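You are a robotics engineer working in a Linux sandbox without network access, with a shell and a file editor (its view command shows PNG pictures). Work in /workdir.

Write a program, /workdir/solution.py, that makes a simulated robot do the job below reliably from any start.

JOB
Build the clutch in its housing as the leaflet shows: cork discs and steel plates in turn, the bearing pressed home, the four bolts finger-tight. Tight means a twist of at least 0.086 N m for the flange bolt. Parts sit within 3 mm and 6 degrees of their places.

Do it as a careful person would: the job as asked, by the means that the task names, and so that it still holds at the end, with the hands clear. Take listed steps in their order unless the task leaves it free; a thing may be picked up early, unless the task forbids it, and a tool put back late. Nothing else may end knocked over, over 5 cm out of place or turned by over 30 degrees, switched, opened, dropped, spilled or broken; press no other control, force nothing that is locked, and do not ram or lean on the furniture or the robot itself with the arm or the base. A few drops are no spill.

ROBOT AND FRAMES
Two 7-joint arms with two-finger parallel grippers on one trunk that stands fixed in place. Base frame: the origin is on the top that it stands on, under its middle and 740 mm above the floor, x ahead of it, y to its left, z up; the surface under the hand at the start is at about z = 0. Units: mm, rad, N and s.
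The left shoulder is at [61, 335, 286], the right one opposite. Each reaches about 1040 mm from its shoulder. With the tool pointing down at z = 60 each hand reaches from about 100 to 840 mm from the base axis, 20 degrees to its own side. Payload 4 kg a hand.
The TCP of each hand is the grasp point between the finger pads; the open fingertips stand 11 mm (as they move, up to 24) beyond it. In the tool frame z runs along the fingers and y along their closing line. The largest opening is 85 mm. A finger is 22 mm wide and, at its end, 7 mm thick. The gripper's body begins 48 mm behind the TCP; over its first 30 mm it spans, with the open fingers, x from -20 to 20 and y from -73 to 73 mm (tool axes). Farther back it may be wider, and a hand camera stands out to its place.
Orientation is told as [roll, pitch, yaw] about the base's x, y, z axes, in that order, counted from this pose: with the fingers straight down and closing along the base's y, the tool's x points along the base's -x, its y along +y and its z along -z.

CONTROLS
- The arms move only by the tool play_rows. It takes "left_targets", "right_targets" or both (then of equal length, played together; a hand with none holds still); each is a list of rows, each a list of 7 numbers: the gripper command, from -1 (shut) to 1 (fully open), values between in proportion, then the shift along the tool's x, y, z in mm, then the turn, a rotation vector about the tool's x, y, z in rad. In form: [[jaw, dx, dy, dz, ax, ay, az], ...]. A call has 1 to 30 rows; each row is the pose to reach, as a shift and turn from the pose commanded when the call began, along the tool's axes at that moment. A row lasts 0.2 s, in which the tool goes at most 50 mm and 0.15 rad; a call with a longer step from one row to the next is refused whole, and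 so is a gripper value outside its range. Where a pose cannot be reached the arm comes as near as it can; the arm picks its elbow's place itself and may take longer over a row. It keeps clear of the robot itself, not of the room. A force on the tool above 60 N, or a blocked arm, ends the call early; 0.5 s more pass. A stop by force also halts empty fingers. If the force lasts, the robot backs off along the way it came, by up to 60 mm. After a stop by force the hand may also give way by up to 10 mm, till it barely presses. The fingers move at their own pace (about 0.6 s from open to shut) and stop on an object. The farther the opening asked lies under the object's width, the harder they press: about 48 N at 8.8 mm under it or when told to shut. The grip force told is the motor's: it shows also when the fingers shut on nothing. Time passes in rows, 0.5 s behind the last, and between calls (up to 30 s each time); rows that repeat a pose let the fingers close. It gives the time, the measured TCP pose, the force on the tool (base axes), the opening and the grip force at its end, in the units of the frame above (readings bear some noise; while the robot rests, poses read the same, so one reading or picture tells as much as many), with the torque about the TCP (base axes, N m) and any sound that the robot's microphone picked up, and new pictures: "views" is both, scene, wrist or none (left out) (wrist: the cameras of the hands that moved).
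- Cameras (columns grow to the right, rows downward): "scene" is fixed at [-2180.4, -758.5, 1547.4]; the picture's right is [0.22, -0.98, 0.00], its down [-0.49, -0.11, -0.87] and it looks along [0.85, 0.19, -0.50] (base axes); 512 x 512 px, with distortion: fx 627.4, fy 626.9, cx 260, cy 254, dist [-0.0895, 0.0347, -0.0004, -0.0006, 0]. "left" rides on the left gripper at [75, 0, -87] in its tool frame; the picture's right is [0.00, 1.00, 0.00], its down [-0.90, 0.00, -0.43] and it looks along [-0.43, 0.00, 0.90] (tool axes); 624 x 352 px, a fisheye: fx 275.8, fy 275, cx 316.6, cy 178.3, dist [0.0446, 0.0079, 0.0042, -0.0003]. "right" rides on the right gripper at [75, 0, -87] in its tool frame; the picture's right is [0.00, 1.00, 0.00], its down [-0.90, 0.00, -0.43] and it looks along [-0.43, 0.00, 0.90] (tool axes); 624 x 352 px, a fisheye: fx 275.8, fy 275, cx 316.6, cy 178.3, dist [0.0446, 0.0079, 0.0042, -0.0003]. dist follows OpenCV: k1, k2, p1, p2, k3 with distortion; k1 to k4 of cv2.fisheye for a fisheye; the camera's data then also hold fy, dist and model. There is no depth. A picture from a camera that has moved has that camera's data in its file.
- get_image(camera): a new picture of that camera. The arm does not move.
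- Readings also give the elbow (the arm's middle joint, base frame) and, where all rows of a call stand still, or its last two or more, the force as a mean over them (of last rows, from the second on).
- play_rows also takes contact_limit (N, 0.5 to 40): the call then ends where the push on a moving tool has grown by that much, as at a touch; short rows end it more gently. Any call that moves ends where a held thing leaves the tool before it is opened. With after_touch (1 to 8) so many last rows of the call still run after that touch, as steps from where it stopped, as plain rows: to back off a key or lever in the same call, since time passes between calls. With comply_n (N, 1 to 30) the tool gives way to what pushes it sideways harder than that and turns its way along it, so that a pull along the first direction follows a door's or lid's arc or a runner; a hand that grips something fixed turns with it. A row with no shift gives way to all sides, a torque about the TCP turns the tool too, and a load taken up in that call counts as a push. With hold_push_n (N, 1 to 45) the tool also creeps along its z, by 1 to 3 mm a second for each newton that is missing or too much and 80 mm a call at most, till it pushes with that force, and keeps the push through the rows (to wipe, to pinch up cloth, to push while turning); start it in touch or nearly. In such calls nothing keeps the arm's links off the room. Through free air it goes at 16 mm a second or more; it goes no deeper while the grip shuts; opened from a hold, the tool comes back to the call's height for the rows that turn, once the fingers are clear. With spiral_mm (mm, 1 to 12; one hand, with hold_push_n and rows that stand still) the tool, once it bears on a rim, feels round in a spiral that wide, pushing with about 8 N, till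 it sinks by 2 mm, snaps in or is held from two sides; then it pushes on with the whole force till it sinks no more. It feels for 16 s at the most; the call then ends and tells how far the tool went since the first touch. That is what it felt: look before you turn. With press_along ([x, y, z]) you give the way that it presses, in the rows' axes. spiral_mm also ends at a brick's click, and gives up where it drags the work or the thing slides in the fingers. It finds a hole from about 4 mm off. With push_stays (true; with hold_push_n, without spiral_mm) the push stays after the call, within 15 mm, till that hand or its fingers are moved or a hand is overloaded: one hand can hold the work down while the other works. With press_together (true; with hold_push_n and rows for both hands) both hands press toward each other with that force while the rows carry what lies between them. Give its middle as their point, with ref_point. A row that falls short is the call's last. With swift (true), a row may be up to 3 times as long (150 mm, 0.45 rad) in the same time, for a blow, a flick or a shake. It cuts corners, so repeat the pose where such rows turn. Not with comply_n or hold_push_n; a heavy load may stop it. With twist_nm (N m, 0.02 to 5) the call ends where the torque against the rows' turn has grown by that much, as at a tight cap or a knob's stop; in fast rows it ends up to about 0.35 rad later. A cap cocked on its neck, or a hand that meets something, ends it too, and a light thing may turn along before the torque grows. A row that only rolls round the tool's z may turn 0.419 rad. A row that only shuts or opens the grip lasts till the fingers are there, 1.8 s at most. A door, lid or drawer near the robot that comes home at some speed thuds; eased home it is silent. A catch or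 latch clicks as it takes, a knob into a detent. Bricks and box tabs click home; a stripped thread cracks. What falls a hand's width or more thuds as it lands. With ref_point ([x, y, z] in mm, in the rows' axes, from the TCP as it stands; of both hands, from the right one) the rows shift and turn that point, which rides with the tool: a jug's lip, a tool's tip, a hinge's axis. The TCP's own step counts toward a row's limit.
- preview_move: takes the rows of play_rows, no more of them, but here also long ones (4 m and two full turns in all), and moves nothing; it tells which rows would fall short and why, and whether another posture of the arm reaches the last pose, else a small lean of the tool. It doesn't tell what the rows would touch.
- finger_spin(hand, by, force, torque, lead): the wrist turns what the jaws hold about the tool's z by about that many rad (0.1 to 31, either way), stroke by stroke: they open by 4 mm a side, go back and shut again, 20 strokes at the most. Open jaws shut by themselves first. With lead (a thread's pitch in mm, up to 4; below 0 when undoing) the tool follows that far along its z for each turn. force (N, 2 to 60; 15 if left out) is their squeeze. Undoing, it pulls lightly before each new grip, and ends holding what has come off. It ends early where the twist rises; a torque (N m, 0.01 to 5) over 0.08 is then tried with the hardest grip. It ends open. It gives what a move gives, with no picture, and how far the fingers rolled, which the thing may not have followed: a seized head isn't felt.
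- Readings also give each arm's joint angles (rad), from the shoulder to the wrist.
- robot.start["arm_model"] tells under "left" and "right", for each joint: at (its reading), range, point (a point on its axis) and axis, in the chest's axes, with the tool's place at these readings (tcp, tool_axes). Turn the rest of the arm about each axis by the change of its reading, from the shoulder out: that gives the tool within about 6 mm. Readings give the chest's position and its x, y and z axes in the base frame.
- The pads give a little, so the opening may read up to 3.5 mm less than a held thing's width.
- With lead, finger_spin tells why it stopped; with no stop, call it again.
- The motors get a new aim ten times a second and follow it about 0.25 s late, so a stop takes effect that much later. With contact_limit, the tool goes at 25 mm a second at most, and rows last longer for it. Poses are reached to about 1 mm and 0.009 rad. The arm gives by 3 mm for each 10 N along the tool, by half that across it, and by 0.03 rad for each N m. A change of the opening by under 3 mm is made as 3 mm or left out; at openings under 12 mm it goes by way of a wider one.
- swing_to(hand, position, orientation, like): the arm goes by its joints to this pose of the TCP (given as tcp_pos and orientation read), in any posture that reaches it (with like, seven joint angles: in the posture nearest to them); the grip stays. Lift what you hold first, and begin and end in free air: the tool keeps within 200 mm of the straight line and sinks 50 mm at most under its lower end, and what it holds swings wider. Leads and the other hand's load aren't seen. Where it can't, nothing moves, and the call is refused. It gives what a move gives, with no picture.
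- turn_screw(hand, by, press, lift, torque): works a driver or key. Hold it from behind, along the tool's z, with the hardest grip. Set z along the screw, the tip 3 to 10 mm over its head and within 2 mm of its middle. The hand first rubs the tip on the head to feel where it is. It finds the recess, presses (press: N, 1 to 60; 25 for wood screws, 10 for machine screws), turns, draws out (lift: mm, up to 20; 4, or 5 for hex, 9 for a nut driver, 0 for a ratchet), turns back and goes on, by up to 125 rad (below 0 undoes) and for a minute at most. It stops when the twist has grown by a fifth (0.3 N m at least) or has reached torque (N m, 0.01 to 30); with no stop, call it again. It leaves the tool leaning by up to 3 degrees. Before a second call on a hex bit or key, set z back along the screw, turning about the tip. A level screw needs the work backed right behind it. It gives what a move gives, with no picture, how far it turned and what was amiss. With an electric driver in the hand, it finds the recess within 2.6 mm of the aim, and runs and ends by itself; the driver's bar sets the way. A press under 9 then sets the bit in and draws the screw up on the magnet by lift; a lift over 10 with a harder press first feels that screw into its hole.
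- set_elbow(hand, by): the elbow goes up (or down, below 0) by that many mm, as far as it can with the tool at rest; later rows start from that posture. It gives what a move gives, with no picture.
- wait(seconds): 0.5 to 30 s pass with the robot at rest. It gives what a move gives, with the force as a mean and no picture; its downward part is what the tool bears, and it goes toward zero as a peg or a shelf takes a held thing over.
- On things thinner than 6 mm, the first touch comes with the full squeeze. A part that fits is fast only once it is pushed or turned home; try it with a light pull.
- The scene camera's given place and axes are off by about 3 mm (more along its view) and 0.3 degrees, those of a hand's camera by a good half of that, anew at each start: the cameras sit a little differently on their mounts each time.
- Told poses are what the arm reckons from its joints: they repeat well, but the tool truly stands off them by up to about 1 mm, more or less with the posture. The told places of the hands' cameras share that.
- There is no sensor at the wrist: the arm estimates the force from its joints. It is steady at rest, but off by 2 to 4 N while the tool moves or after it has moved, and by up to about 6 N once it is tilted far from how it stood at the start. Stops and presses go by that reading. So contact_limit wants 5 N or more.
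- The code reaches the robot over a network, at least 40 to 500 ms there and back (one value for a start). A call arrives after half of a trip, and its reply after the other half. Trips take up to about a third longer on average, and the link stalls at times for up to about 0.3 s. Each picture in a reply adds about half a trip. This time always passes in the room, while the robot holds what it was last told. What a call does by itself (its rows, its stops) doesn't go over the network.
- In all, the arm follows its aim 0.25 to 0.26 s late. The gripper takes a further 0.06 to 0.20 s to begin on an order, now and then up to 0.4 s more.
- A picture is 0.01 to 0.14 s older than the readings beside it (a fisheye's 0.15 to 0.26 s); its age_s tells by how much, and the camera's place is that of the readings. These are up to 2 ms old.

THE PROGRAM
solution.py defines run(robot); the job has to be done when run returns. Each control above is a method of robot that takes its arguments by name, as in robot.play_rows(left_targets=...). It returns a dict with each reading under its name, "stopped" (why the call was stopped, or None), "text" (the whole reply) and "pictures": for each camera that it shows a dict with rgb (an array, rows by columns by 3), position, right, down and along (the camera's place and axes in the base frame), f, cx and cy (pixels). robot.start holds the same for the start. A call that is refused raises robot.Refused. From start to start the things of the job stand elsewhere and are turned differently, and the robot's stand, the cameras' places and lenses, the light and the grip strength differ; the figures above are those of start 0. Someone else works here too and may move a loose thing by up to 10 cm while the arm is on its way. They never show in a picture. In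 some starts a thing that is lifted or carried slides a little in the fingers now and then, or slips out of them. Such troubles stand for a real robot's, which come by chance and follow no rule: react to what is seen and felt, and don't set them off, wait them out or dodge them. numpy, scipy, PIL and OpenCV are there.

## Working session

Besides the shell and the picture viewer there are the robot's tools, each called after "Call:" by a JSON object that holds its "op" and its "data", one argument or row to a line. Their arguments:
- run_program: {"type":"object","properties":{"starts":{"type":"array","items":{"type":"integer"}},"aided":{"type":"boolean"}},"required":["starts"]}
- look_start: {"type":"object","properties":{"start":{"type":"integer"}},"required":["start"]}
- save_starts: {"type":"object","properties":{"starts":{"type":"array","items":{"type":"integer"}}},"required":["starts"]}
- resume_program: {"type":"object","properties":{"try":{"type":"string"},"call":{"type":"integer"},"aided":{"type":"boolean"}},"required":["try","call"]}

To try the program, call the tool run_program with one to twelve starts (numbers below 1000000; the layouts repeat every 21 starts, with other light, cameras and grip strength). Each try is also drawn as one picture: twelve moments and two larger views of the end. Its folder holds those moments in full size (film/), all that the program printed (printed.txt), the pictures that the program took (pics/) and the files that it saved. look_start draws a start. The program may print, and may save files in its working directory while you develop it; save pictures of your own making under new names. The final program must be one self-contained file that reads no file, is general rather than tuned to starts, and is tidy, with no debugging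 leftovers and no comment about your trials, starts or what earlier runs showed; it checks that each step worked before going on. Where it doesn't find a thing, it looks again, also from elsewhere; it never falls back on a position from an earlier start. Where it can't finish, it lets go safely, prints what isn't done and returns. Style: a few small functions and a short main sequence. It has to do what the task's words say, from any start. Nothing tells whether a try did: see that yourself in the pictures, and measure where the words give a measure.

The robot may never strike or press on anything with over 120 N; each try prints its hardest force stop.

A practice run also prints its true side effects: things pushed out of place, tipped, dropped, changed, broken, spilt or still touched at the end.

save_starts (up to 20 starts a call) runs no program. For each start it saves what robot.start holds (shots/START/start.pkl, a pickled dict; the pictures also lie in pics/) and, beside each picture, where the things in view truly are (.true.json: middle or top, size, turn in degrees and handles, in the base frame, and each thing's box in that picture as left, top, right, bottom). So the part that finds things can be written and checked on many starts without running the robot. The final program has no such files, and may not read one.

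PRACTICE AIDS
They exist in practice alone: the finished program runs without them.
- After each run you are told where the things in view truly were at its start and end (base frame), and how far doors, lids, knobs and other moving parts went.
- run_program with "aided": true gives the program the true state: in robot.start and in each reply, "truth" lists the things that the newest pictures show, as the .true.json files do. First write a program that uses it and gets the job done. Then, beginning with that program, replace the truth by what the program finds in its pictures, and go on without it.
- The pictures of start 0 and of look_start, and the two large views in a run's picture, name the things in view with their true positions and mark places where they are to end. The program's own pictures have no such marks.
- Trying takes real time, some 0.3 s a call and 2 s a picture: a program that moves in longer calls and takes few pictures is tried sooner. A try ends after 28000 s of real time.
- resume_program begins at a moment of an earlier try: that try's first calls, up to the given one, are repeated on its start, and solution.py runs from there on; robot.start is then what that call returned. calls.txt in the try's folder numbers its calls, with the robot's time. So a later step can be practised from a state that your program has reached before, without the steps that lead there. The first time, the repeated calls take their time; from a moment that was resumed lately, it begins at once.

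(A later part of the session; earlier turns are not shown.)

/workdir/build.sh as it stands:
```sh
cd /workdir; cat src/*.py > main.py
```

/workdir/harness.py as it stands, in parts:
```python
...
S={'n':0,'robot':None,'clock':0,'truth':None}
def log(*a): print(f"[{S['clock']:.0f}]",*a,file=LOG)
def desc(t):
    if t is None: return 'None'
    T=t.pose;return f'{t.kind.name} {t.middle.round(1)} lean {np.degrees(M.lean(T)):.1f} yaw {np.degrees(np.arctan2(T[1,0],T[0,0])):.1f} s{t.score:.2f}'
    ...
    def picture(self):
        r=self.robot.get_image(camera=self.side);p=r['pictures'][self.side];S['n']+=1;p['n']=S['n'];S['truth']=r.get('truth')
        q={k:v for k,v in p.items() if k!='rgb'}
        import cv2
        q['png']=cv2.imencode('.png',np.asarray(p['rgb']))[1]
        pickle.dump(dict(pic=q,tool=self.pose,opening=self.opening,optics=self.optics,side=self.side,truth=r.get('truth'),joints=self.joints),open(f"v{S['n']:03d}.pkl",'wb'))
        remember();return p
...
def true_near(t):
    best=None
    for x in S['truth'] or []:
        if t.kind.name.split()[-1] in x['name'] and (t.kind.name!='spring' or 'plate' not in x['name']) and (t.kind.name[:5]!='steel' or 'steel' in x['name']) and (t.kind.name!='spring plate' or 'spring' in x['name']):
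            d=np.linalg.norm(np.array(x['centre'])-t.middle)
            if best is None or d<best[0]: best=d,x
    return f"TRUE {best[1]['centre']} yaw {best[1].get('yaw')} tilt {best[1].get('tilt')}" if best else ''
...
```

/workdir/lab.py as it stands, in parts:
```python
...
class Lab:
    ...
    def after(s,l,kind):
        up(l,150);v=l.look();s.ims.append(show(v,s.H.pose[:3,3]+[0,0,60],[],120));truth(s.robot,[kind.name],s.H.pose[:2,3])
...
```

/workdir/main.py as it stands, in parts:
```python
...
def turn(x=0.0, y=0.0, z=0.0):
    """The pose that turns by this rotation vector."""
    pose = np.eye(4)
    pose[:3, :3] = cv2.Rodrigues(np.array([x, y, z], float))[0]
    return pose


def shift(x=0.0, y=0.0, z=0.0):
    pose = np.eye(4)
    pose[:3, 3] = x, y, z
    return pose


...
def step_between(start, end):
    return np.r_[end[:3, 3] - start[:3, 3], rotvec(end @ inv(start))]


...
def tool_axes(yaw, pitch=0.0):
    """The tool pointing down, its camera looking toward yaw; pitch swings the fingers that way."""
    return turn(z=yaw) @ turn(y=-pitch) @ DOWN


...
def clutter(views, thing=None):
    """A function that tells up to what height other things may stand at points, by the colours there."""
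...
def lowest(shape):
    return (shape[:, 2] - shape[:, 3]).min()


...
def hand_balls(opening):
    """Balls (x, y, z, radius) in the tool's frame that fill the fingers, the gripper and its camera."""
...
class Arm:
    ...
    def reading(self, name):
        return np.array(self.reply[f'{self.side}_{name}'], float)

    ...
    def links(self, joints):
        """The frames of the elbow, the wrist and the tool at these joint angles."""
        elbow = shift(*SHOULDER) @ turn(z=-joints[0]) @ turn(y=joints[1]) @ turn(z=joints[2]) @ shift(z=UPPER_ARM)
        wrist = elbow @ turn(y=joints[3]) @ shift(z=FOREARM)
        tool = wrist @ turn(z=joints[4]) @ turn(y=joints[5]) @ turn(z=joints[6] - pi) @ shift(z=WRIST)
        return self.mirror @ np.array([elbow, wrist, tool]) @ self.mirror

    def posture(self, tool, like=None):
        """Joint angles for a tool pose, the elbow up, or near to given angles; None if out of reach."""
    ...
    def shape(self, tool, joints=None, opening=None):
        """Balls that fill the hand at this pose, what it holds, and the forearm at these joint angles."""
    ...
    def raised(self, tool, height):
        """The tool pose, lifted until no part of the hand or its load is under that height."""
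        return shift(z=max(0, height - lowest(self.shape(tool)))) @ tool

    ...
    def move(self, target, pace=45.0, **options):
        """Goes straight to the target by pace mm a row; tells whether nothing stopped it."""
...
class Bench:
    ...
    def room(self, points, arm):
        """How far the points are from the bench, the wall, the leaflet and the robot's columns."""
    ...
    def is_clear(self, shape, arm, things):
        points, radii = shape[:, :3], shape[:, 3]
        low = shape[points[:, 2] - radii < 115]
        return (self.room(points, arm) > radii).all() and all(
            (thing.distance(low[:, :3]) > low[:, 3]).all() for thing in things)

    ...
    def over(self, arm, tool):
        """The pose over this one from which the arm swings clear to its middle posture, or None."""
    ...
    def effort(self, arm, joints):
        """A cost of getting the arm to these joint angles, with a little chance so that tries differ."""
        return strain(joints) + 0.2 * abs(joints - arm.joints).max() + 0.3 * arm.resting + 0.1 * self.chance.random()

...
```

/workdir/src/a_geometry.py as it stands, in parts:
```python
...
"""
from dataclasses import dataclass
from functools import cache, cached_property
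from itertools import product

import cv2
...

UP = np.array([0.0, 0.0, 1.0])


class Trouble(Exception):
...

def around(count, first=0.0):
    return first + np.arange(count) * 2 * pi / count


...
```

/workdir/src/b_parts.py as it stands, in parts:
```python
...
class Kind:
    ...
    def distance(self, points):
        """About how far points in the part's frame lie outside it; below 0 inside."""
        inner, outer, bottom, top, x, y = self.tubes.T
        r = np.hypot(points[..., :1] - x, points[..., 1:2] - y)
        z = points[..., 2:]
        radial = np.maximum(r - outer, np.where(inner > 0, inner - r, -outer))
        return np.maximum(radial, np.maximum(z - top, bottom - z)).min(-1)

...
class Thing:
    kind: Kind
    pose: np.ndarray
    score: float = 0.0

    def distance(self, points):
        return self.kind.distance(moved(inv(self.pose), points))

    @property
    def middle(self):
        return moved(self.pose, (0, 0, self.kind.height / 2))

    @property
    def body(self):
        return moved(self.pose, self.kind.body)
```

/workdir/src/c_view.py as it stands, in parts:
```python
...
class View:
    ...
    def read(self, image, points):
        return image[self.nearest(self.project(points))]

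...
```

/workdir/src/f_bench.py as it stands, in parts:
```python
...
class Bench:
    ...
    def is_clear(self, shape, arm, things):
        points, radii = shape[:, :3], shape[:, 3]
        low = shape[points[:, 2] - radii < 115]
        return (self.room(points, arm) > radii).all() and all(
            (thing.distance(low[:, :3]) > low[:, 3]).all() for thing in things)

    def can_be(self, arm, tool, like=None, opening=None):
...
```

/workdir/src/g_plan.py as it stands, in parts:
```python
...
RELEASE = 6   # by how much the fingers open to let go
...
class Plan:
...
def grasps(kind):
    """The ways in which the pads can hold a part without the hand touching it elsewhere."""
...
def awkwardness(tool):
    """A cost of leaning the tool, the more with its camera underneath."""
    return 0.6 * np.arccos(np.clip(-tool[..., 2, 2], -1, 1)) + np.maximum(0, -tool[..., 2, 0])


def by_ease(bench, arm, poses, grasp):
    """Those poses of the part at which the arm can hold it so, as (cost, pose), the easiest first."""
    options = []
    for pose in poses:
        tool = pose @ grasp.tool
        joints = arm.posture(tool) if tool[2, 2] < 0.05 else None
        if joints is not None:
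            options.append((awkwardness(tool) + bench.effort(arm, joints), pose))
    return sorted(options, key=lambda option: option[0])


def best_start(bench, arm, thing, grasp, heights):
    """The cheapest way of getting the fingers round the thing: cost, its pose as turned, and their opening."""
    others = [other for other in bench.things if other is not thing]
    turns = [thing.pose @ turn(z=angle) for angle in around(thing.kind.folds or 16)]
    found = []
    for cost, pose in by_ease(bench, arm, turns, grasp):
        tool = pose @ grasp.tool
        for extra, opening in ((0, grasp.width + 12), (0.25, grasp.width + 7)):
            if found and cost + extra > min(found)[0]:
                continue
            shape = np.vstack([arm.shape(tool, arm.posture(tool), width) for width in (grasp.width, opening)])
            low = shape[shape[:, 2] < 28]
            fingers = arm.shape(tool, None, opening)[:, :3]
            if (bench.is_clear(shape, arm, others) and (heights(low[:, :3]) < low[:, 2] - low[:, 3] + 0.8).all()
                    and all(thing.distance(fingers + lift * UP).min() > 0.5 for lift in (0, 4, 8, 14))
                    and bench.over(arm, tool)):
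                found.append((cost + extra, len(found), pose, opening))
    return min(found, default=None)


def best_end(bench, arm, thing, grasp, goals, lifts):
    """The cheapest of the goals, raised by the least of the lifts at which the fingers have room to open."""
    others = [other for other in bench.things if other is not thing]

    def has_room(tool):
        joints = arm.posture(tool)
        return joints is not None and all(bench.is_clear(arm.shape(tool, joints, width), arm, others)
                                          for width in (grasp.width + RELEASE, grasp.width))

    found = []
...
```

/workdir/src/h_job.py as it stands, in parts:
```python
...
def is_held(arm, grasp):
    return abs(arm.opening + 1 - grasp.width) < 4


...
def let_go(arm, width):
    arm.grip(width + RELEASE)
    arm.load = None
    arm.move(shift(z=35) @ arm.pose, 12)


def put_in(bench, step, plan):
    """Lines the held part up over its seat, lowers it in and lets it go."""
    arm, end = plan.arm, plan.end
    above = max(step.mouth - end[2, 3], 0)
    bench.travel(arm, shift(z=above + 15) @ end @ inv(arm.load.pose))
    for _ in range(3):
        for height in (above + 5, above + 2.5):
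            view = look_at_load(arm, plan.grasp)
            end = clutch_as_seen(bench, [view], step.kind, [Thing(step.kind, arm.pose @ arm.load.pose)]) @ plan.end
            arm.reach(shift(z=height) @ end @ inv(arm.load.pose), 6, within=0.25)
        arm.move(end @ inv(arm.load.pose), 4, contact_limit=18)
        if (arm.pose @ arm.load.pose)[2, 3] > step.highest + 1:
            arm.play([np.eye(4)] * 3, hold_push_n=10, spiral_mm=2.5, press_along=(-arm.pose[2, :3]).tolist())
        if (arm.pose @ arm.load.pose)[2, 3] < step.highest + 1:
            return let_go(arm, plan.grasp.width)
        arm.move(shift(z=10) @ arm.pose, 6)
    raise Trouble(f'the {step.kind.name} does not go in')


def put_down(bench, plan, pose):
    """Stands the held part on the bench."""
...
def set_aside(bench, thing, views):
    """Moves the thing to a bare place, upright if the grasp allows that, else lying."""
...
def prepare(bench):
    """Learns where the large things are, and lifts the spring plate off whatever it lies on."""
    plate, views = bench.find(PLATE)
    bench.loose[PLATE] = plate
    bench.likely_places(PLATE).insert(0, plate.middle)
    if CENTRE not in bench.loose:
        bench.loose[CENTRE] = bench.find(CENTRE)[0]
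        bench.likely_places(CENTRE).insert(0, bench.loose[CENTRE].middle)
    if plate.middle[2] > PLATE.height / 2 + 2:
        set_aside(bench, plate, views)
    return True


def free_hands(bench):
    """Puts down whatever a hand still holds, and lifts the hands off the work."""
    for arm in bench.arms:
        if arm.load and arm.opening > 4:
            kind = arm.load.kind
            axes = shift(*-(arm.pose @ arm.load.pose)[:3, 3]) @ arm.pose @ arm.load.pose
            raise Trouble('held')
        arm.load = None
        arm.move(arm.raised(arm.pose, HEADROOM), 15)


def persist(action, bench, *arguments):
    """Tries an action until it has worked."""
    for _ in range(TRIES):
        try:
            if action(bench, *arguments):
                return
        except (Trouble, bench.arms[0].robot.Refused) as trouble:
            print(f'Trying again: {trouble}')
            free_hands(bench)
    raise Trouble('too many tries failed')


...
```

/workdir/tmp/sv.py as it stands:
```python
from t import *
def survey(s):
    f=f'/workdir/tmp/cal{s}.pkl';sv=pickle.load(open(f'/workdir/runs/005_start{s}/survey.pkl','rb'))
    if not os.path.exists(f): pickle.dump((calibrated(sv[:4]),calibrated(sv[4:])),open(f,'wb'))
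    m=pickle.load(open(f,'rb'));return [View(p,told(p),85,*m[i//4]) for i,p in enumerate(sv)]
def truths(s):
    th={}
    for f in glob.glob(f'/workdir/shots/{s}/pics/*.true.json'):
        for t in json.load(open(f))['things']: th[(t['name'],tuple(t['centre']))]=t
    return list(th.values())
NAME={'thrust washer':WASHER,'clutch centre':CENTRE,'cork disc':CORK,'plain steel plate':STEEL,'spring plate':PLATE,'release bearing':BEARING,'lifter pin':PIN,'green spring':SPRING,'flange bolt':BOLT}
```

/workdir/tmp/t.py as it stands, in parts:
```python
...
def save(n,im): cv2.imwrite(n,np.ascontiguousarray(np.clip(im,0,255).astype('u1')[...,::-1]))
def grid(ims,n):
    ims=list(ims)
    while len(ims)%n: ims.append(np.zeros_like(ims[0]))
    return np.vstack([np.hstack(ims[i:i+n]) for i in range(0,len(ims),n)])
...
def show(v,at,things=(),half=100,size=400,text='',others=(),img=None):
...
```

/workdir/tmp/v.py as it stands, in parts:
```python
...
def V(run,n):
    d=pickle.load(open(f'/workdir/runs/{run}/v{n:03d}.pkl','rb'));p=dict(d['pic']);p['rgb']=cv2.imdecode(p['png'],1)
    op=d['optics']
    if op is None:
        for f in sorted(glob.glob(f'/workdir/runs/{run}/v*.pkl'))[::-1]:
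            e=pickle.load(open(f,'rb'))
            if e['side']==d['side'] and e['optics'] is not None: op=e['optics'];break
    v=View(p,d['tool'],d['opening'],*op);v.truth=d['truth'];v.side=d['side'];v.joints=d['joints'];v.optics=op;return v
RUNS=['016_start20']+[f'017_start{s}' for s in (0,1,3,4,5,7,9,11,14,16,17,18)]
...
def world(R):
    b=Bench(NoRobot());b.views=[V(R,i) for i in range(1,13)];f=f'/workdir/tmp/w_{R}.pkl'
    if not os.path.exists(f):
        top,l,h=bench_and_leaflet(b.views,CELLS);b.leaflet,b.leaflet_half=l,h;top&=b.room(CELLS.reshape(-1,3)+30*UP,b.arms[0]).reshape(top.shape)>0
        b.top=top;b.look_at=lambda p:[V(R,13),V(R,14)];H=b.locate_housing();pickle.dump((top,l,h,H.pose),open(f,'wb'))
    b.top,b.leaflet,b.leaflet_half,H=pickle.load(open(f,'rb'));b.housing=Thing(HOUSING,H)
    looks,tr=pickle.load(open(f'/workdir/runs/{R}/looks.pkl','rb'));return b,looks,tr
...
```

View /workdir/start0/pics/000_scene.png

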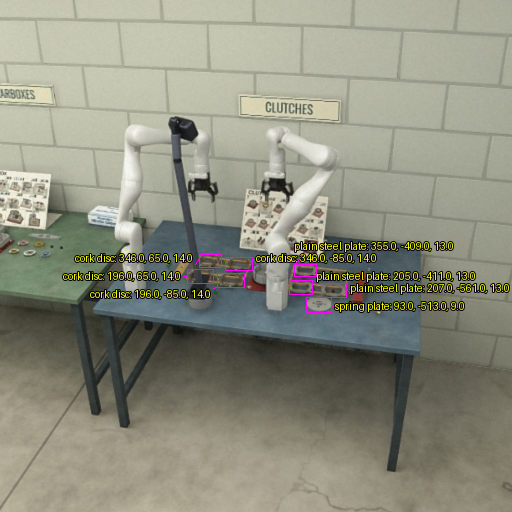

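```bash
cd /workdir/tmp; cat > a.py <<'E'
from v import *
import cProfile,pstats
print(len(hand_balls(30)))
R=RUNS[2];b,looks,tr=world(R);arm=b.arms[0]
T=shift(300,100,100)@tool_axes(pi)
import timeit
for n,f in dict(posture=lambda:arm.posture(T),shape=lambda:arm.shape(T,arm.middle,30),clear=lambda s=arm.shape(T,arm.middle,30):b.is_clear(s,arm,b.things),room=lambda s=arm.shape(T,arm.middle,30):b.room(s[:,:3],arm),over=lambda:b.over(arm,T),effort=lambda:b.effort(arm,arm.middle),turn=lambda:turn(z=1),links=lambda:arm.links(arm.middle)).items():
    print(n,timeit.timeit(f,number=100)*10,'ms')
E
timeout 200 python a.py
```

```text
1304
posture 0.08184674999938579 ms
shape 0.15870283999902313 ms
clear 0.2808719399945403 ms
room 0.12151757000538055 ms
over 9.095885549995728 ms
effort 0.05954202999419067 ms
turn 0.0119206999988819 ms
links 0.10267813999234932 ms
```

```bash
cd /workdir; python - <<'E'
import re
p='src/g_plan.py';s=open(p).read()
i=s.index('def by_ease')
s=s[:i]+'''def by_ease(bench, arm, poses, grasp):
    """Those poses of the part at which the arm can hold it so, as (cost, pose, joint angles), the easiest first."""
    tools, hand = poses @ grasp.tool, hand_balls(round(grasp.width))
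    over_bench = (tools[:, 2, :3] @ hand[:, :3].T - hand[:, 3]).min(1) + tools[:, 2, 3] > -0.6
    postures = [(pose, arm.posture(pose @ grasp.tool)) for pose in poses[over_bench & (tools[:, 2, 2] < 0.05)]]
    return sorted(((awkwardness(pose @ grasp.tool) + bench.effort(arm, joints), pose, joints)
                   for pose, joints in postures if joints is not None), key=first)


def ways_to_take(bench, arm, thing, grasp, options, heights):
    """The options in which the fingers get round the thing, as (cost, pose, opening)."""
    others = [other for other in bench.things if other is not thing]
    for (cost, pose, joints), (extra, opening) in product(options, ((0, grasp.width + 12), (0.25, grasp.width + 7))):
        tool = pose @ grasp.tool
        shape = np.vstack([arm.shape(tool, joints, opening), arm.shape(tool, None, grasp.width)])
        low = shape[shape[:, 2] < 28]
        fingers = arm.shape(tool, None, opening)[:, :3]
        if (bench.is_clear(shape, arm, others) and (heights(low[:, :3]) < low[:, 2] - low[:, 3] + 0.8).all()
                and all(thing.distance(fingers + lift * UP).min() > 0.5 for lift in (0, 4, 8, 14))):
            yield cost + extra, pose, opening


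def ways_to_leave(bench, arm, thing, grasp, options, lifts):
    """The options, raised by the least of the lifts at which the fingers have room to open, as (cost, pose)."""
    others = [other for other in bench.things if other is not thing]
    for cost, goal, joints in options:
        def has_room(lift):
            return all(bench.is_clear(arm.shape(shift(z=lift) @ goal @ grasp.tool, joints, width), arm, others)
                       for width in (grasp.width + RELEASE, grasp.width))

        if has_room(lifts[-1]):
            lift = next(filter(has_room, lifts))
            yield cost + 0.03 * lift, shift(z=lift) @ goal


def plan_move(bench, thing, views, goals, lifts):
    """The cheapest arm and grasp that take the thing to one of the goals, or None."""
    turns = np.array([thing.pose @ turn(z=angle) for angle in around(thing.kind.folds or 16)])
    heights, pairs, plans = clutter(views, thing), [], []
    for grasp, arm in product(grasps(thing.kind), bench.arms):
        starts = by_ease(bench, arm, turns, grasp)
        ends = starts and by_ease(bench, arm, np.array(goals), grasp)
        if ends:
            pairs.append((grasp.cost + starts[0][0] + ends[0][0], grasp, arm, starts, ends))
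    for bound, grasp, arm, starts, ends in sorted(pairs, key=first):
        if plans and (bound > min(plan.cost for plan in plans) or len(plans) > 12):
            break
        starts = sorted(islice(ways_to_take(bench, arm, thing, grasp, starts, heights), 4), key=first)
        ends = starts and sorted(islice(ways_to_leave(bench, arm, thing, grasp, ends, lifts), 4), key=first)
        start, end = (next((way for way in ways if ends and bench.over(arm, way[1] @ grasp.tool)), None)
                      for ways in (starts, ends))
        if start and end:
            plans.append(Plan(grasp.cost + start[0] + end[0], arm, grasp, start[2], start[1], end[1]))
    return min(plans, key=lambda plan: plan.cost, default=None)
'''
open(p,'w').write(s)
p='src/a_geometry.py';s=open(p).read()
s=s.replace('from itertools import product\n','from itertools import islice, product\nfrom operator import itemgetter\n').replace("UP = np.array([0.0, 0.0, 1.0])\n","UP = np.array([0.0, 0.0, 1.0])\nfirst = itemgetter(0)\n").replace('def around(count, first=0.0):\n    return first +','def around(count, start=0.0):\n    return start +')
open(p,'w').write(s)
p='src/f_bench.py';s=open(p).read()
s=s.replace('''        points, radii = shape[:, :3], shape[:, 3]
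        low = shape[points[:, 2] - radii < 115]
        return (self.room(points, arm) > radii).all() and all(
            (thing.distance(low[:, :3]) > low[:, 3]).all() for thing in things)
''','''        low = shape[shape[:, 2] - shape[:, 3] < 115]
        return (self.room(shape[:, :3], arm) > shape[:, 3]).all() and not any(thing.meets(low) for thing in things)
''')
open(p,'w').write(s)
p='src/b_parts.py';s=open(p).read()
s=s.replace('''    @property
    def middle(self):''','''    def meets(self, shape):
        """Whether it meets any of these balls (x, y, z, radius)."""
        near = shape[norm(shape[:, :3] - self.middle, axis=1) - shape[:, 3] < self.kind.radius + self.kind.height / 2]
        return len(near) > 0 and (self.distance(near[:, :3]) < near[:, 3]).any()

    @property
    def middle(self):''')
open(p,'w').write(s)
E
sh build.sh; cd tmp; time timeout 560 python pl.py washer,centre,disc,'steel plate','spring plate',bearing
```

```text
{'thrust washer': 240, 'clutch centre': 120, 'cork disc': 208, 'steel plate': 296, 'spring plate': 38, 'bearing': 240, 'lifter pin': 480, 'spring': 480, 'flange bolt': 670}
== thrust washer 13 none 0
   20 [465. 252.  17.] l0 l w40 o52 tilt0>tilt0 z37.0 c0.8 0.6s
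   0 [368. 175.  18.] l0 l w40 o52 tilt0>tilt0 z36.6 c0.9 0.8s
   7 [417. 125.  16.] l0 l w40 o52 tilt0>tilt0 z36.8 c1.0 0.6s
   9 [399. 150.  17.] l0 l w40 o52 tilt0>tilt0 z36.4 c1.0 0.5s
   5 [391. 541.  17.] l0 l w40 o52 tilt0>tilt0 z36.7 c1.2 0.8s
== clutch centre 13 none 0
   18 [ 392. -152.   27.] l0 l w58 o70 tilt0>tilt0 z37.7 c0.6 0.9s
   1 [435. -23.  27.] l0 l w58 o70 tilt0>tilt0 z37.8 c0.7 0.7s
   9 [ 427. -314.   27.] l0 l w58 o70 tilt30>tilt30 z37.4 c1.2 0.6s
   7 [ 439. -311.   26.] l0 l w58 o70 tilt15>tilt15 z37.8 c1.3 0.8s
   14 [ 467. -310.   27.] l0 l w58 o70 tilt15>tilt15 z37.8 c1.5 0.7s
== cork disc 13 none 0
   1 [246. 165.  14.] l0 r w13 o25 tilt0>tilt0 z70.3 c1.9 2.9s
   14 [ 246. -135.   14.] l0 l w13 o25 tilt0>tilt0 z70.3 c2.0 2.8s
   5 [246. 265.  13.] l0 r w13 o25 tilt0>tilt0 z70.2 c2.1 3.0s
   11 [246.  65.  14.] l0 r w13 o25 tilt0>tilt0 z70.4 c2.1 4.2s
   4 [246. 265.  13.] l0 r w13 o25 tilt0>tilt0 z70.2 c2.1 3.5s
== steel plate 36 none 3
   3 [ 236. -169.   13.] l0 l w18 o30 tilt0>tilt0 z71.6 c1.3 4.4s
   18 [ 197. -315.   13.] l0 l w18 o30 tilt0>tilt0 z72.2 c2.3 6.6s
   18 [ 196. -465.   13.] l0 r w18 o30 tilt15u>tilt15u z74.2 c3.4 6.0s
   0 [ 207. -561.   13.] l0 r w18 o30 tilt15u>tilt15u z74.1 c3.4 2.6s
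   0 [ 205. -411.   13.] l0 r w18 o30 tilt15u>tilt15u z74.1 c3.5 5.1s
   20 [ 396. -365.   12.] l0 NONE 8.6s
   7 [ 245. -465.   13.] l0 NONE 5.5s
   11 [ 400. -253.   13.] l0 NONE 12.3s
== spring plate 13 none 0
   1 [ 136. -152.    9.] l0 l w29 o41 tilt0>tilt0 z59.3 c0.7 0.5s
   11 [ 346. -311.   20.] l12 l w29 o41 tilt12u>tilt0 z59.4 c1.3 0.6s
   0 [  93. -512.    9.] l0 l w29 o41 tilt45>tilt45 z72.1 c3.1 0.5s
   9 [ 277. -482.   22.] l0 r w29 o41 tilt15u>tilt15u z78.9 c3.2 0.8s
   14 [ 169. -500.   17.] l9 r w29 o41 tilt15u>tilt15u z77.3 c3.4 0.9s
== bearing 13 none 5
   17 [ 527. -110.    4.] l0 l w22 o34 tilt0>tilt0 z74.0 c0.9 0.9s
   11 [ 357. -603.    4.] l0 r w22 o34 tilt0>tilt0 z74.4 c1.5 0.9s
   16 [ 465. -587.    4.] l0 r w22 o34 tilt0>tilt0 z74.2 c1.4 0.8s
   11 [ 357. -603.    4.] l0 r w22 o34 tilt0>tilt0 z74.4 c1.5 0.9s
   20 [ 497. -587.    4.] l0 r w22 o34 tilt0>tilt0 z74.5 c1.7 0.8s
   0 [ 432. -705.    5.] l0 NONE 0.8s
   7 [  72. -687.    4.] l0 NONE 1.4s
   9 [ 490. -588.    4.] l0 NONE 0.9s
   14 [ 268. -826.    4.] l0 NONE 1.2s
   18 [  92. -410.    5.] l0 NONE 1.1s
real	2m22.458s
user	4m20.235s
sys	0m1.685s
```

```bash
cd /workdir; python --version; python - <<'E'
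p='src/g_plan.py';s=open(p).read()
s=s.replace("lift = next(filter(has_room, lifts))","lift = lifts[bisect_left(lifts, True, key=has_room)]").replace("len(plans) > 12","len(plans) > 6")
open(p,'w').write(s)
p='src/a_geometry.py';s=open(p).read()
s=s.replace('from dataclasses','from bisect import bisect_left\nfrom dataclasses')
open(p,'w').write(s)
E
sh build.sh; cd tmp; sed -i 's/\[:9\]/[:12]/' pl.py; time timeout 560 python pl.py pin,spring,bolt,disc
```

```text
Python 3.13.15
{'thrust washer': 240, 'clutch centre': 120, 'cork disc': 208, 'steel plate': 296, 'spring plate': 38, 'bearing': 240, 'lifter pin': 480, 'spring': 480, 'flange bolt': 670}
== cork disc 13 none 0
   0 [196. -85.  14.] l0 l w13 o25 tilt0>tilt0 z70.1 c1.9 1.8s
   7 [ 245. -135.   14.] l0 l w13 o25 tilt0>tilt0 z70.3 c2.0 2.2s
   16 [246.  65.  14.] l0 l w13 o25 tilt0>tilt0 z70.2 c2.1 2.0s
   5 [246. 265.  13.] l0 r w13 o25 tilt0>tilt0 z70.2 c2.1 2.5s
   11 [246.  65.  14.] l0 r w13 o25 tilt0>tilt0 z70.4 c2.1 2.0s
== lifter pin 13 none 3
   17 [ 526. -209.    8.] l0 r w13.6 o25.6 tilt0>tilt0 z72.0 c0.9 1.1s
   20 [ 170. -713.    8.] l0 r w13.6 o25.6 tilt0>tilt0 z72.5 c1.6 1.0s
   4 [ 292. -422.    8.] l0 l w13.6 o25.6 tilt30>tilt30 z76.2 c2.0 1.6s
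   14 [ 479. -413.    8.] l0 l w13.6 o25.6 tilt30>tilt30 z76.3 c2.1 1.4s
   9 [ 312. -753.    8.] l0 r w13.6 o25.6 tilt30>tilt30 z75.9 c3.3 5.0s
   0 [ 200. -561.    5.] l30 NONE 1.1s
   1 [ 252. -182.    6.] l68 NONE 0.8s
   7 [ 391. -373.    8.] l180 NONE 0.3s
== spring 51 none 0
   16 [627. 204.  12.] l0 l w16.8 o28.8 tilt0>tilt0 z67.2 c0.5 1.5s
   20 [ 24. 114.  12.] l0 r w16.8 o28.8 tilt0>tilt0 z69.5 c1.3 1.8s
   17 [ 65. 440.  12.] l0 l w16.8 o28.8 tilt45>tilt45 z69.0 c2.9 2.2s
   4 [ 82. 426.  12.] l0 l w16.8 o28.8 tilt45>tilt45 z69.2 c3.1 1.8s
   11 [504. 356.   8.] l90 l w16.8 o28.8 tilt30u>tilt60 z78.4 c3.2 3.0s
== flange bolt 52 none 12
   1 [ 509. -134.   10.] l106 r w12 o24 tilt16u>tilt90 z83.8 c2.8 1.1s
   9 [ 556. -693.   10.] l106 r w12 o24 tilt61>tilt45u z83.4 c3.5 0.9s
   3 [ 108. -403.   10.] l106 r w12 o24 tilt61>tilt45u z83.1 c4.0 0.5s
   16 [  71. -425.   10.] l106 r w12 o24 tilt61>tilt45u z83.7 c4.1 0.5s
   7 [  98. -410.   10.] l106 r w12 o24 tilt61>tilt45u z83.8 c4.2 0.6s
   0 [ 246. -725.   10.] l106 NONE 2.1s
   0 [ 582. -527.   10.] l106 NONE 0.9s
   5 [ 205. -425.   10.] l106 NONE 0.5s
   5 [ 135. -270.   10.] l106 NONE 0.7s
   5 [129. -44.  10.] l106 NONE 1.3s
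   9 [  82. -410.    8.] l108 NONE 0.3s
   16 [ 313. -620.   10.] l106 NONE 0.6s
   16 [  44. -596.   10.] l106 NONE 0.7s
   17 [ 107. -249.   10.] l106 NONE 0.8s
real	1m38.292s
user	3m0.330s
sys	0m2.128s
```

```bash
cd /workdir; python - <<'E'
p='src/h_job.py';s=open(p).read()
i=s.index('def free_hands');j=s.index('def persist')
s=s[:i]+'''def free_hands(bench):
    """Sets down whatever a hand still holds, and lifts the hands off the work."""
    for arm in bench.arms:
        if arm.load and arm.opening > 4:
            arm.move(shift(z=-lowest(arm.shape(arm.pose))) @ arm.pose, 5, contact_limit=10)
            let_go(arm, arm.opening)
        arm.load = None
        arm.move(arm.raised(arm.pose, 130), 15)


'''+s[j:]
s=s.replace('''    put_in(bench, step, plan)
    return is_home''','''    try:
        put_in(bench, step, plan)
    except Trouble:
        if is_held(plan.arm, plan.grasp):
            put_down(bench, plan, plan.start)
        raise
    return is_home''')
s=s.replace('''        set_aside(bench, plate, views)
    return True
''','''        set_aside(bench, plate, views)
        return False
    return True
''')
s+='''    free_hands(bench)
'''
open(p,'w').write(s)
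E
sh build.sh
cat >> harness.py <<'E'
def tdesc(T): return f"tilt{np.degrees(np.arccos(np.clip(-T[2,2],-1,1))):.0f}{'u' if T[2,0]<-.1 else ''}"
def wrap(owner,name,before=None,after=None):
    f=getattr(owner,name)
    def g(*a,**k):
        if before: before(*a,**k)
        t0=time.process_time()
        try: r=f(*a,**k)
        except M.Trouble as e:
            if not getattr(e,'told',0): e.told=1;log('TROUBLE in',name,e)
            raise
        S['dt']=time.process_time()-t0
        if after: after(r,*a,**k)
        return r
    setattr(owner,name,g)
def st(T): s=M.step_between(np.eye(4),T);return f'{s[:3].round(1)} {np.degrees(s[3:]).round(1)}'
def chatty():
    wrap(M,'build_in',lambda b,s:log('=== build',s.kind.name,s.level,'built',len(b.built),f'cpu {time.process_time():.0f}'))
    wrap(M,'prepare',lambda b:log('=== prepare'))
    wrap(M,'set_aside',lambda b,t,v:log('set aside',desc(t)))
    wrap(M.Bench,'survey',lambda b,s:log('survey',S['n']+1))
    wrap(M.Bench,'locate_housing',None,lambda r,b:log('housing',desc(r)))
    wrap(M.Bench,'recognise',None,lambda r,b,k,p,v,*a,**kk:log(' recognise',k.name,np.round(p),[x.picture['n'] for x in v],desc(r),true_near(r) if r else '',f"{S['dt']:.1f}s") if r or len(a)==0 else 0)
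    wrap(M,'plan_move',None,lambda p,b,t,*a:log(' plan',f"{p.arm.side} w{p.grasp.width} o{p.opening} {tdesc(p.start@p.grasp.tool)}>{tdesc(p.end@p.grasp.tool)} end{p.end[:3,3].round(1)} c{p.cost:.1f}" if p else None,f"{S['dt']:.1f}s"))
    wrap(M,'pick_up',None,lambda r,b,t,p:log(' picked v',S['n'],'w',p.arm.opening))
    def b4(arm,g): S['load']=arm.load.pose
    def aft(r,arm,g):
        t=M.Thing(arm.load.kind,arm.pose@arm.load.pose,arm.load.score)
        log('  load v',S['n'],'w',arm.opening,st(np.linalg.inv(S['load'])@arm.load.pose),desc(t),true_near(t))
    wrap(M,'look_at_load',b4,aft)
    wrap(M,'clutch_as_seen',None,lambda r,b,*a,**k:log('  clutch v',S['n'],st(np.linalg.inv(b.housing.pose)@r@b.housing.pose)))
    wrap(M,'let_go',lambda arm,w:log('  let go at',desc(M.Thing(arm.load.kind,arm.pose@arm.load.pose)),'F',arm.reading('force')))
    wrap(M,'is_home',None,lambda r,b,s,p:log(' HOME' if r else ' NOT HOME','v',S['n'],desc(M.Thing(s.kind,p)),true_near(M.Thing(s.kind,p))))
    wrap(M,'put_down',None,lambda r,b,p,T:log(' put down',T[:3,3].round()))
    for n in('press_home','tighten'): wrap(M,n,lambda b,t,n=n:log('=== ',n),lambda r,b,t,n=n:log(n,'done'))
    wrap(M,'persist');wrap(M.Bench,'find');wrap(M,'put_in')
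E
cat > solution.py <<'E'
import sys;sys.path.insert(0,'/workdir')
from harness import *
chatty()
@guarded
def run(robot):
    M.run(robot);log('END',f'cpu {time.process_time():.0f}')
E
```

```text
(no output)
```

Call:
{"op": "run_program", "data": {
  "starts": [1],
  "aided": true
}}

```text
start 1: the program ran to its end; ended at 601 s after 300 calls; force stops 0; side effects: none; picture: runs/018_start1/film.png
truly, at the start (base frame, mm): thrust washer middle [418.0, 425.0, 18.0], turned -90.0 degrees; clutch centre middle [435.0, -23.0, 27.0], turned -90.0 degrees; cork disc middle [246.0, 165.0, 14.0], turned -78.0 degrees; plain steel plate middle [244.0, -168.0, 13.0], turned -83.0 degrees; cork disc middle [246.0, 315.0, 14.0], turned -60.0 degrees; plain steel plate middle [243.0, -318.0, 13.0], turned -69.0 degrees; cork disc middle [396.0, 165.0, 14.0], turned -42.0 degrees; plain steel plate middle [394.0, -169.0, 13.0], turned -55.0 degrees; cork disc middle [396.0, 315.0, 14.0], turned -24.0 degrees; spring plate middle [137.0, -152.0, 9.0], turned 92.0 degrees; lifter pin middle [252.0, -182.0, 7.0], turned 44.0 degrees; green spring middle [212.0, 513.0, 12.0], turned 142.0 degrees; green spring middle [501.0, 287.0, 12.0], turned 88.0 degrees; green spring middle [585.0, 388.0, 12.0], turned -111.0 degrees; green spring middle [351.0, 496.0, 12.0], turned -172.0 degrees; release bearing middle [540.0, -216.0, 5.0], turned 41.0 degrees
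truly, at the end (base frame, mm): clutch centre middle [276.0, 0.0, 65.0], turned -90.0 degrees; cork disc middle [246.0, 165.0, 14.0], turned -78.0 degrees; plain steel plate middle [244.0, -168.0, 13.0], turned -83.0 degrees; cork disc middle [246.0, 315.0, 14.0], turned -60.0 degrees; plain steel plate middle [276.0, 0.0, 46.0], turned -158.0 degrees; cork disc middle [396.0, 165.0, 14.0], turned -42.0 degrees; plain steel plate middle [394.0, -169.0, 13.0], turned -55.0 degrees; cork disc middle [276.0, 0.0, 44.0], turned 45.0 degrees; spring plate middle [137.0, -152.0, 9.0], turned 92.0 degrees; lifter pin middle [252.0, -182.0, 7.0], turned 44.0 degrees; green spring middle [501.0, 287.0, 12.0], turned 88.0 degrees; green spring middle [585.0, 388.0, 12.0], turned -111.0 degrees; green spring middle [351.0, 496.0, 12.0], turned -172.0 degrees; release bearing middle [540.0, -216.0, 5.0], turned 41.0 degrees; flange bolt middle [415.0, -513.0, 10.0], turned 60.0 degrees; flange bolt middle [166.0, -483.0, 10.0], turned 5.0 degrees
Trying again: no grasp was found for the cork disc
Trying again: no grasp was found for the cork disc
Trying again: no grasp was found for the cork disc
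Trying again: no grasp was found for the cork disc
Trying again: no grasp was found for the cork disc
Trying again: no grasp was found for the cork disc
Stopped: too many tries failed. Not done: cork disc, steel plate, cork disc, steel plate, cork disc, spring plate, bearing, lifter pin, spring, spring, spring, spring, flange bolt, flange bolt, flange bolt, flange bolt.
```

```bash
cd /workdir; cut -c1-230 runs/018_start1/log.txt | head -120
```

```text
[0] survey 1
[81] housing housing [275.6   0.5  34.1] lean 0.0 yaw 0.6 s0.66
[81] === prepare
[94]  recognise spring plate [ 136. -152.   12.] [16, 17, 18] spring plate [ 135.9 -151.5    8.9] lean 0.0 yaw 92.0 s0.84 TRUE [137.0, -152.0, 9.0] yaw 92.0 tilt 0 5.6s
[112]  recognise clutch centre [432. -22.   9.] [19, 20, 21] clutch centre [434.7 -22.4  26.1] lean 0.2 yaw -0.4 s0.86 TRUE [435.0, -23.0, 27.0] yaw -90.0 tilt 0 8.7s
[112] === build thrust washer 34 built 0 cpu 29
[136]  recognise thrust washer [420. 424.  16.] [22, 23, 24] thrust washer [418.  425.5  17.1] lean 0.0 yaw -89.4 s0.93 TRUE [418.0, 425.0, 18.0] yaw -90.0 tilt 0 0.9s
[136]  plan left w40 o52 tilt0>tilt0 end[275.6   0.5  36.6] c1.8 0.5s
[164]  picked v 25 w 40.0
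[170]   load v 26 w 40.0 [0.1 0.  0.5] [-0.1 -0.4  0. ] thrust washer [276.    0.8  79.4] lean 0.4 yaw 158.2 s0.84 TRUE [276.0, 1.0, 80.0] yaw 158.0 tilt 0
[170]   clutch v 26 [ 0.8 -0.4  0.4] [0.  0.  0.2]
[174]   load v 27 w 40.0 [-0.1 -0.   0.1] [-0.1  0.   0. ] thrust washer [276.6   0.1  69.3] lean 0.6 yaw 158.2 s0.90 TRUE [277.0, 0.0, 70.0] yaw 158.0 tilt 1
[174]   clutch v 27 [ 1.  -0.5  0.4] [0.  0.  0.3]
[181]   let go at thrust washer [276.    0.1  39.4] lean 0.3 yaw 158.5 s0.00 F [-0.7 -2.2  0.7]
[190]   clutch v 29 [0.8 0.2 0.3] [-0.  -0.  -0.4]
[190]  HOME v 29 thrust washer [275.6   0.5  36.1] lean 0.0 yaw 0.6 s0.00 TRUE [276.0, 0.0, 36.0] yaw 158.0 tilt 0
[190] === build clutch centre 38 built 1 cpu 34
[199]  recognise clutch centre [435. -22.  26.] [30, 31, 32] clutch centre [435.1 -22.4  27. ] lean 0.0 yaw -0.2 s0.89 TRUE [435.0, -23.0, 27.0] yaw -90.0 tilt 0 6.7s
[199]  plan left w58 o70 tilt0>tilt0 end[275.6   0.5  37.6] c0.5 0.8s
[217]  picked v 33 w 58.8
[221]   load v 34 w 58.8 [-0.2 -0.5  0.3] [-0.3 -0.1 -0.4] clutch centre [276.4  -0.3 104.4] lean 0.6 yaw 90.0 s0.84 TRUE [276.0, 0.0, 104.0] yaw -90.0 tilt 1
[221]   clutch v 34 [ 1.3 -0.8  0.4] [0. 0. 0.]
[226]   load v 35 w 58.8 [0. 0. 0.] [0. 0. 0.] clutch centre [277.   -0.6  94.4] lean 0.1 yaw 90.9 s0.86 TRUE [276.0, 0.0, 94.0] yaw -89.0 tilt 0
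[226]   clutch v 35 [ 1.  -0.7  0.3] [ 0.1  0.  -0. ]
[232]   let go at clutch centre [277.   -0.5  65.3] lean 0.2 yaw 90.3 s0.00 F [-0.4 -1.1  1.1]
[241]   clutch v 37 [ 0.9 -0.9  0.8] [ 0.   0.  -0.5]
[241]  HOME v 37 clutch centre [275.6   0.5  65.1] lean 0.0 yaw 0.6 s0.00 TRUE [276.0, 0.0, 65.0] yaw -90.0 tilt 0
[241] === build cork disc 41.5 built 2 cpu 43
[255]  recognise cork disc [396. 314.  15.] [38, 39, 40] cork disc [395.9 315.4  13.5] lean 0.0 yaw 21.1 s0.82 TRUE [396.0, 315.0, 14.0] yaw -24.0 tilt 0 3.5s
[255]  plan left w13 o25 tilt0>tilt0 end[275.6   0.5  70.1] c2.2 1.8s
[290]  picked v 41 w 13.2
[299]   load v 42 w 13.2 [-1.   1.8  0.3] [ 2.2 -0.4 -1.5] cork disc [275.6   3.   86.8] lean 2.3 yaw -45.9 s0.49 TRUE [277.0, 5.0, 87.0] yaw 41.0 tilt 0
[299]   clutch v 42 [ 0.5  0.  -0.6] [-0.   0.1 -0.2]
[303]   load v 43 w 13.2 [-0.1  0.9  0.1] [ 1.  -1.6  0.5] cork disc [276.1   1.3  76. ] lean 2.0 yaw -44.2 s0.53 TRUE [277.0, 2.0, 76.0] yaw 42.0 tilt 2
[303]   clutch v 43 [ 0.6 -0.2 -0.9] [-0.   0.  -0.3]
[308]   let go at cork disc [276.7  -0.5  74. ] lean 0.2 yaw -44.5 s0.00 F [-1.4  1.  19.8]
[320]   clutch v 45 [ 0.9 -0.1 -0.3] [ 0.  -0.1 -0.7]
[320]  HOME v 45 cork disc [275.6   0.5  43.1] lean 0.0 yaw 0.6 s0.00 TRUE [276.0, 0.0, 44.0] yaw 45.0 tilt 0
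[320] === build steel plate 44.5 built 3 cpu 64
[332]  recognise steel plate [ 244. -316.   14.] [46, 47, 48] steel plate [ 244.4 -317.7   13. ] lean 0.0 yaw 20.6 s0.77 TRUE [243.0, -318.0, 13.0] yaw -69.0 tilt 0 2.8s
[332]  plan left w18 o30 tilt0>tilt0 end[275.6   0.5  72.1] c1.4 2.8s
[365]  picked v 49 w 16.8
[374]   load v 50 w 16.8 [-0.2 -0.1  0. ] [-0.5  0.2  0.1] steel plate [274.8   0.3  88.5] lean 0.8 yaw 0.8 s0.81 TRUE [274.0, 0.0, 88.0] yaw -157.0 tilt 1
[374]   clutch v 50 [ 0.5 -1.1 -0.2] [ 0.   0.  -1.1]
[379]   load v 51 w 16.8 [-0.1 -0.   0. ] [-0.  -0.1  0.1] steel plate [276.   -0.6  77.8] lean 0.2 yaw -0.4 s0.84 TRUE [276.0, 0.0, 78.0] yaw -158.0 tilt 0
[379]   clutch v 51 [ 0.3 -1.  -0.5] [ 0.   0.  -1.1]
[384]   let go at steel plate [276.   -0.2  72.9] lean 0.3 yaw -0.6 s0.00 F [ 0.4 -2.1  0.4]
[394]   clutch v 53 [ 0.1 -0.6 -0.4] [-0.1 -0.1 -0.7]
[394]  HOME v 53 steel plate [275.6   0.5  45.6] lean 0.0 yaw 0.7 s0.00 TRUE [276.0, 0.0, 46.0] yaw -158.0 tilt 0
[394] === build cork disc 46.5 built 4 cpu 87
[404]  recognise cork disc [396. 164.  15.] [54, 55, 56] cork disc [396.3 164.5  13.5] lean 0.0 yaw 3.1 s0.73 TRUE [396.0, 165.0, 14.0] yaw -42.0 tilt 0 3.3s
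[404]  plan None 3.8s
[404] set aside cork disc [396.3 164.5  13.5] lean 0.0 yaw 3.1 s0.73
[404]  plan None 0.4s
[404]  plan None 0.4s
[404]  plan None 0.4s
[404]  plan None 0.3s
[404]  plan None 0.3s
[404]  plan None 0.3s
[404] TROUBLE in set_aside no grasp was found for the cork disc
[429] === build cork disc 46.5 built 4 cpu 111
[439]  recognise cork disc [396. 165.  14.] [57, 58, 59] cork disc [396.3 164.8  13.5] lean 0.0 yaw 3.0 s0.73 TRUE [396.0, 165.0, 14.0] yaw -42.0 tilt 0 3.6s
[439]  plan None 3.7s
[439] set aside cork disc [396.3 164.8  13.5] lean 0.0 yaw 3.0 s0.73
[439]  plan None 0.4s
[439]  plan None 0.4s
[439]  plan None 0.4s
[439]  plan None 0.4s
[439]  plan None 0.4s
[439]  plan None 0.4s
[439] TROUBLE in set_aside no grasp was found for the cork disc
[465] === build cork disc 46.5 built 4 cpu 136
[475]  recognise cork disc [396. 165.  14.] [60, 61, 62] cork disc [396.3 164.4  13.5] lean 0.0 yaw 3.0 s0.75 TRUE [396.0, 165.0, 14.0] yaw -42.0 tilt 0 3.7s
[475]  plan None 4.6s
[475] set aside cork disc [396.3 164.4  13.5] lean 0.0 yaw 3.0 s0.75
[475]  plan None 0.3s
[475]  plan None 0.3s
[475]  plan None 0.4s
[475]  plan None 0.4s
[475]  plan None 0.3s
[475]  plan None 0.3s
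[475] TROUBLE in set_aside no grasp was found for the cork disc
[502] === build cork disc 46.5 built 4 cpu 162
[513]  recognise cork disc [396. 164.  14.] [63, 64, 65] cork disc [396.3 164.7  13.5] lean 0.0 yaw 3.0 s0.78 TRUE [396.0, 165.0, 14.0] yaw -42.0 tilt 0 2.6s
[513]  plan None 3.6s
[513] set aside cork disc [396.3 164.7  13.5] lean 0.0 yaw 3.0 s0.78
[513]  plan None 0.3s
[513]  plan None 0.3s
[513]  plan None 0.3s
[513]  plan None 0.3s
[513]  plan None 0.3s
[513]  plan None 0.5s
[513] TROUBLE in set_aside no grasp was found for the cork disc
[535] === build cork disc 46.5 built 4 cpu 184
[545]  recognise cork disc [396. 165.  14.] [66, 67, 68] cork disc [396.2 164.6  13.5] lean 0.0 yaw 3.0 s0.78 TRUE [396.0, 165.0, 14.0] yaw -42.0 tilt 0 2.4s
[545]  plan None 5.5s
[545] set aside cork disc [396.2 164.6  13.5] lean 0.0 yaw 3.0 s0.78
[545]  plan None 0.5s
[545]  plan None 0.4s
[545]  plan None 0.5s
[545]  plan None 0.4s
[545]  plan None 0.4s
[545]  plan None 0.4s
[545] TROUBLE in set_aside no grasp was found for the cork disc
[568] === build cork disc 46.5 built 4 cpu 206
[578]  recognise cork disc [396. 165.  14.] [69, 70, 71] cork disc [396.6 164.7  13.5] lean 0.0 yaw 3.0 s0.79 TRUE [396.0, 165.0, 14.0] yaw -42.0 tilt 0 4.0s
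[578]  plan None 3.4s
[578] set aside cork disc [396.6 164.7  13.5] lean 0.0 yaw 3.0 s0.79
[578]  plan None 0.3s
[578]  plan None 0.3s
[578]  plan None 0.3s
[578]  plan None 0.3s
[578]  plan None 0.3s
[578]  plan None 0.3s
[578] TROUBLE in set_aside no grasp was found for the cork disc
[601] TROUBLE in persist too many tries failed
[601] END cpu 228
```

```bash
cd /workdir/tmp; cat > a.py <<'E'
from v import *
R='018_start1';vs=[V(R,n) for n in (54,55,56)]
t=Thing(CORK,shift(396.3,164.5,12)@turn(z=radians(3.1)))
ims=[show(v,t.middle,[t],130,400) for v in vs]+[show(v,t.middle,[],130,400,img=PAL[v.colours]) for v in vs]
save('a.png',grid(ims,3))
h=clutter(vs,t)
for a in around(8,pi/8+radians(3.1)):
    print(np.degrees(a).round(),[ [int(h(np.array([[396.3+r*cos(a)-s*sin(a),164.5+r*sin(a)+s*cos(a),10]]))[0]) for s in(-19,-11,0,11,19)] for r in (32,38,60,66)])
E
python a.py
```

```text
26.0 [[13, 13, 13, 13, -1], [-1, -1, 13, -1, -1], [-1, -1, -1, -1, -1], [-1, -1, -1, -1, -1]]
71.0 [[13, 13, -1, -1, -1], [-1, -1, -1, -1, -1], [17, 13, 13, -1, -1], [-1, 13, 13, -1, -1]]
116.0 [[-1, -1, -1, 13, 13], [-1, -1, -1, 13, 13], [18, -1, 13, -1, -1], [-1, -1, 13, 13, -1]]
161.0 [[13, 13, 13, 13, 13], [13, 13, 13, 13, -1], [-1, -1, -1, -1, -1], [-1, -1, -1, -1, -1]]
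206.0 [[13, 13, 13, 13, -1], [-1, 13, 13, 13, -1], [-1, -1, -1, -1, 13], [-1, -1, -1, -1, -1]]
251.0 [[13, -1, -1, -1, -1], [-1, 13, -1, -1, -1], [13, -1, -1, -1, -1], [13, 13, -1, -1, -1]]
296.0 [[-1, -1, -1, 13, 13], [-1, -1, -1, -1, -1], [-1, -1, 13, 13, 17], [-1, -1, 13, -1, -1]]
341.0 [[13, 13, 13, 13, 13], [-1, -1, 13, -1, -1], [-1, -1, -1, -1, -1], [-1, -1, -1, -1, -1]]
```

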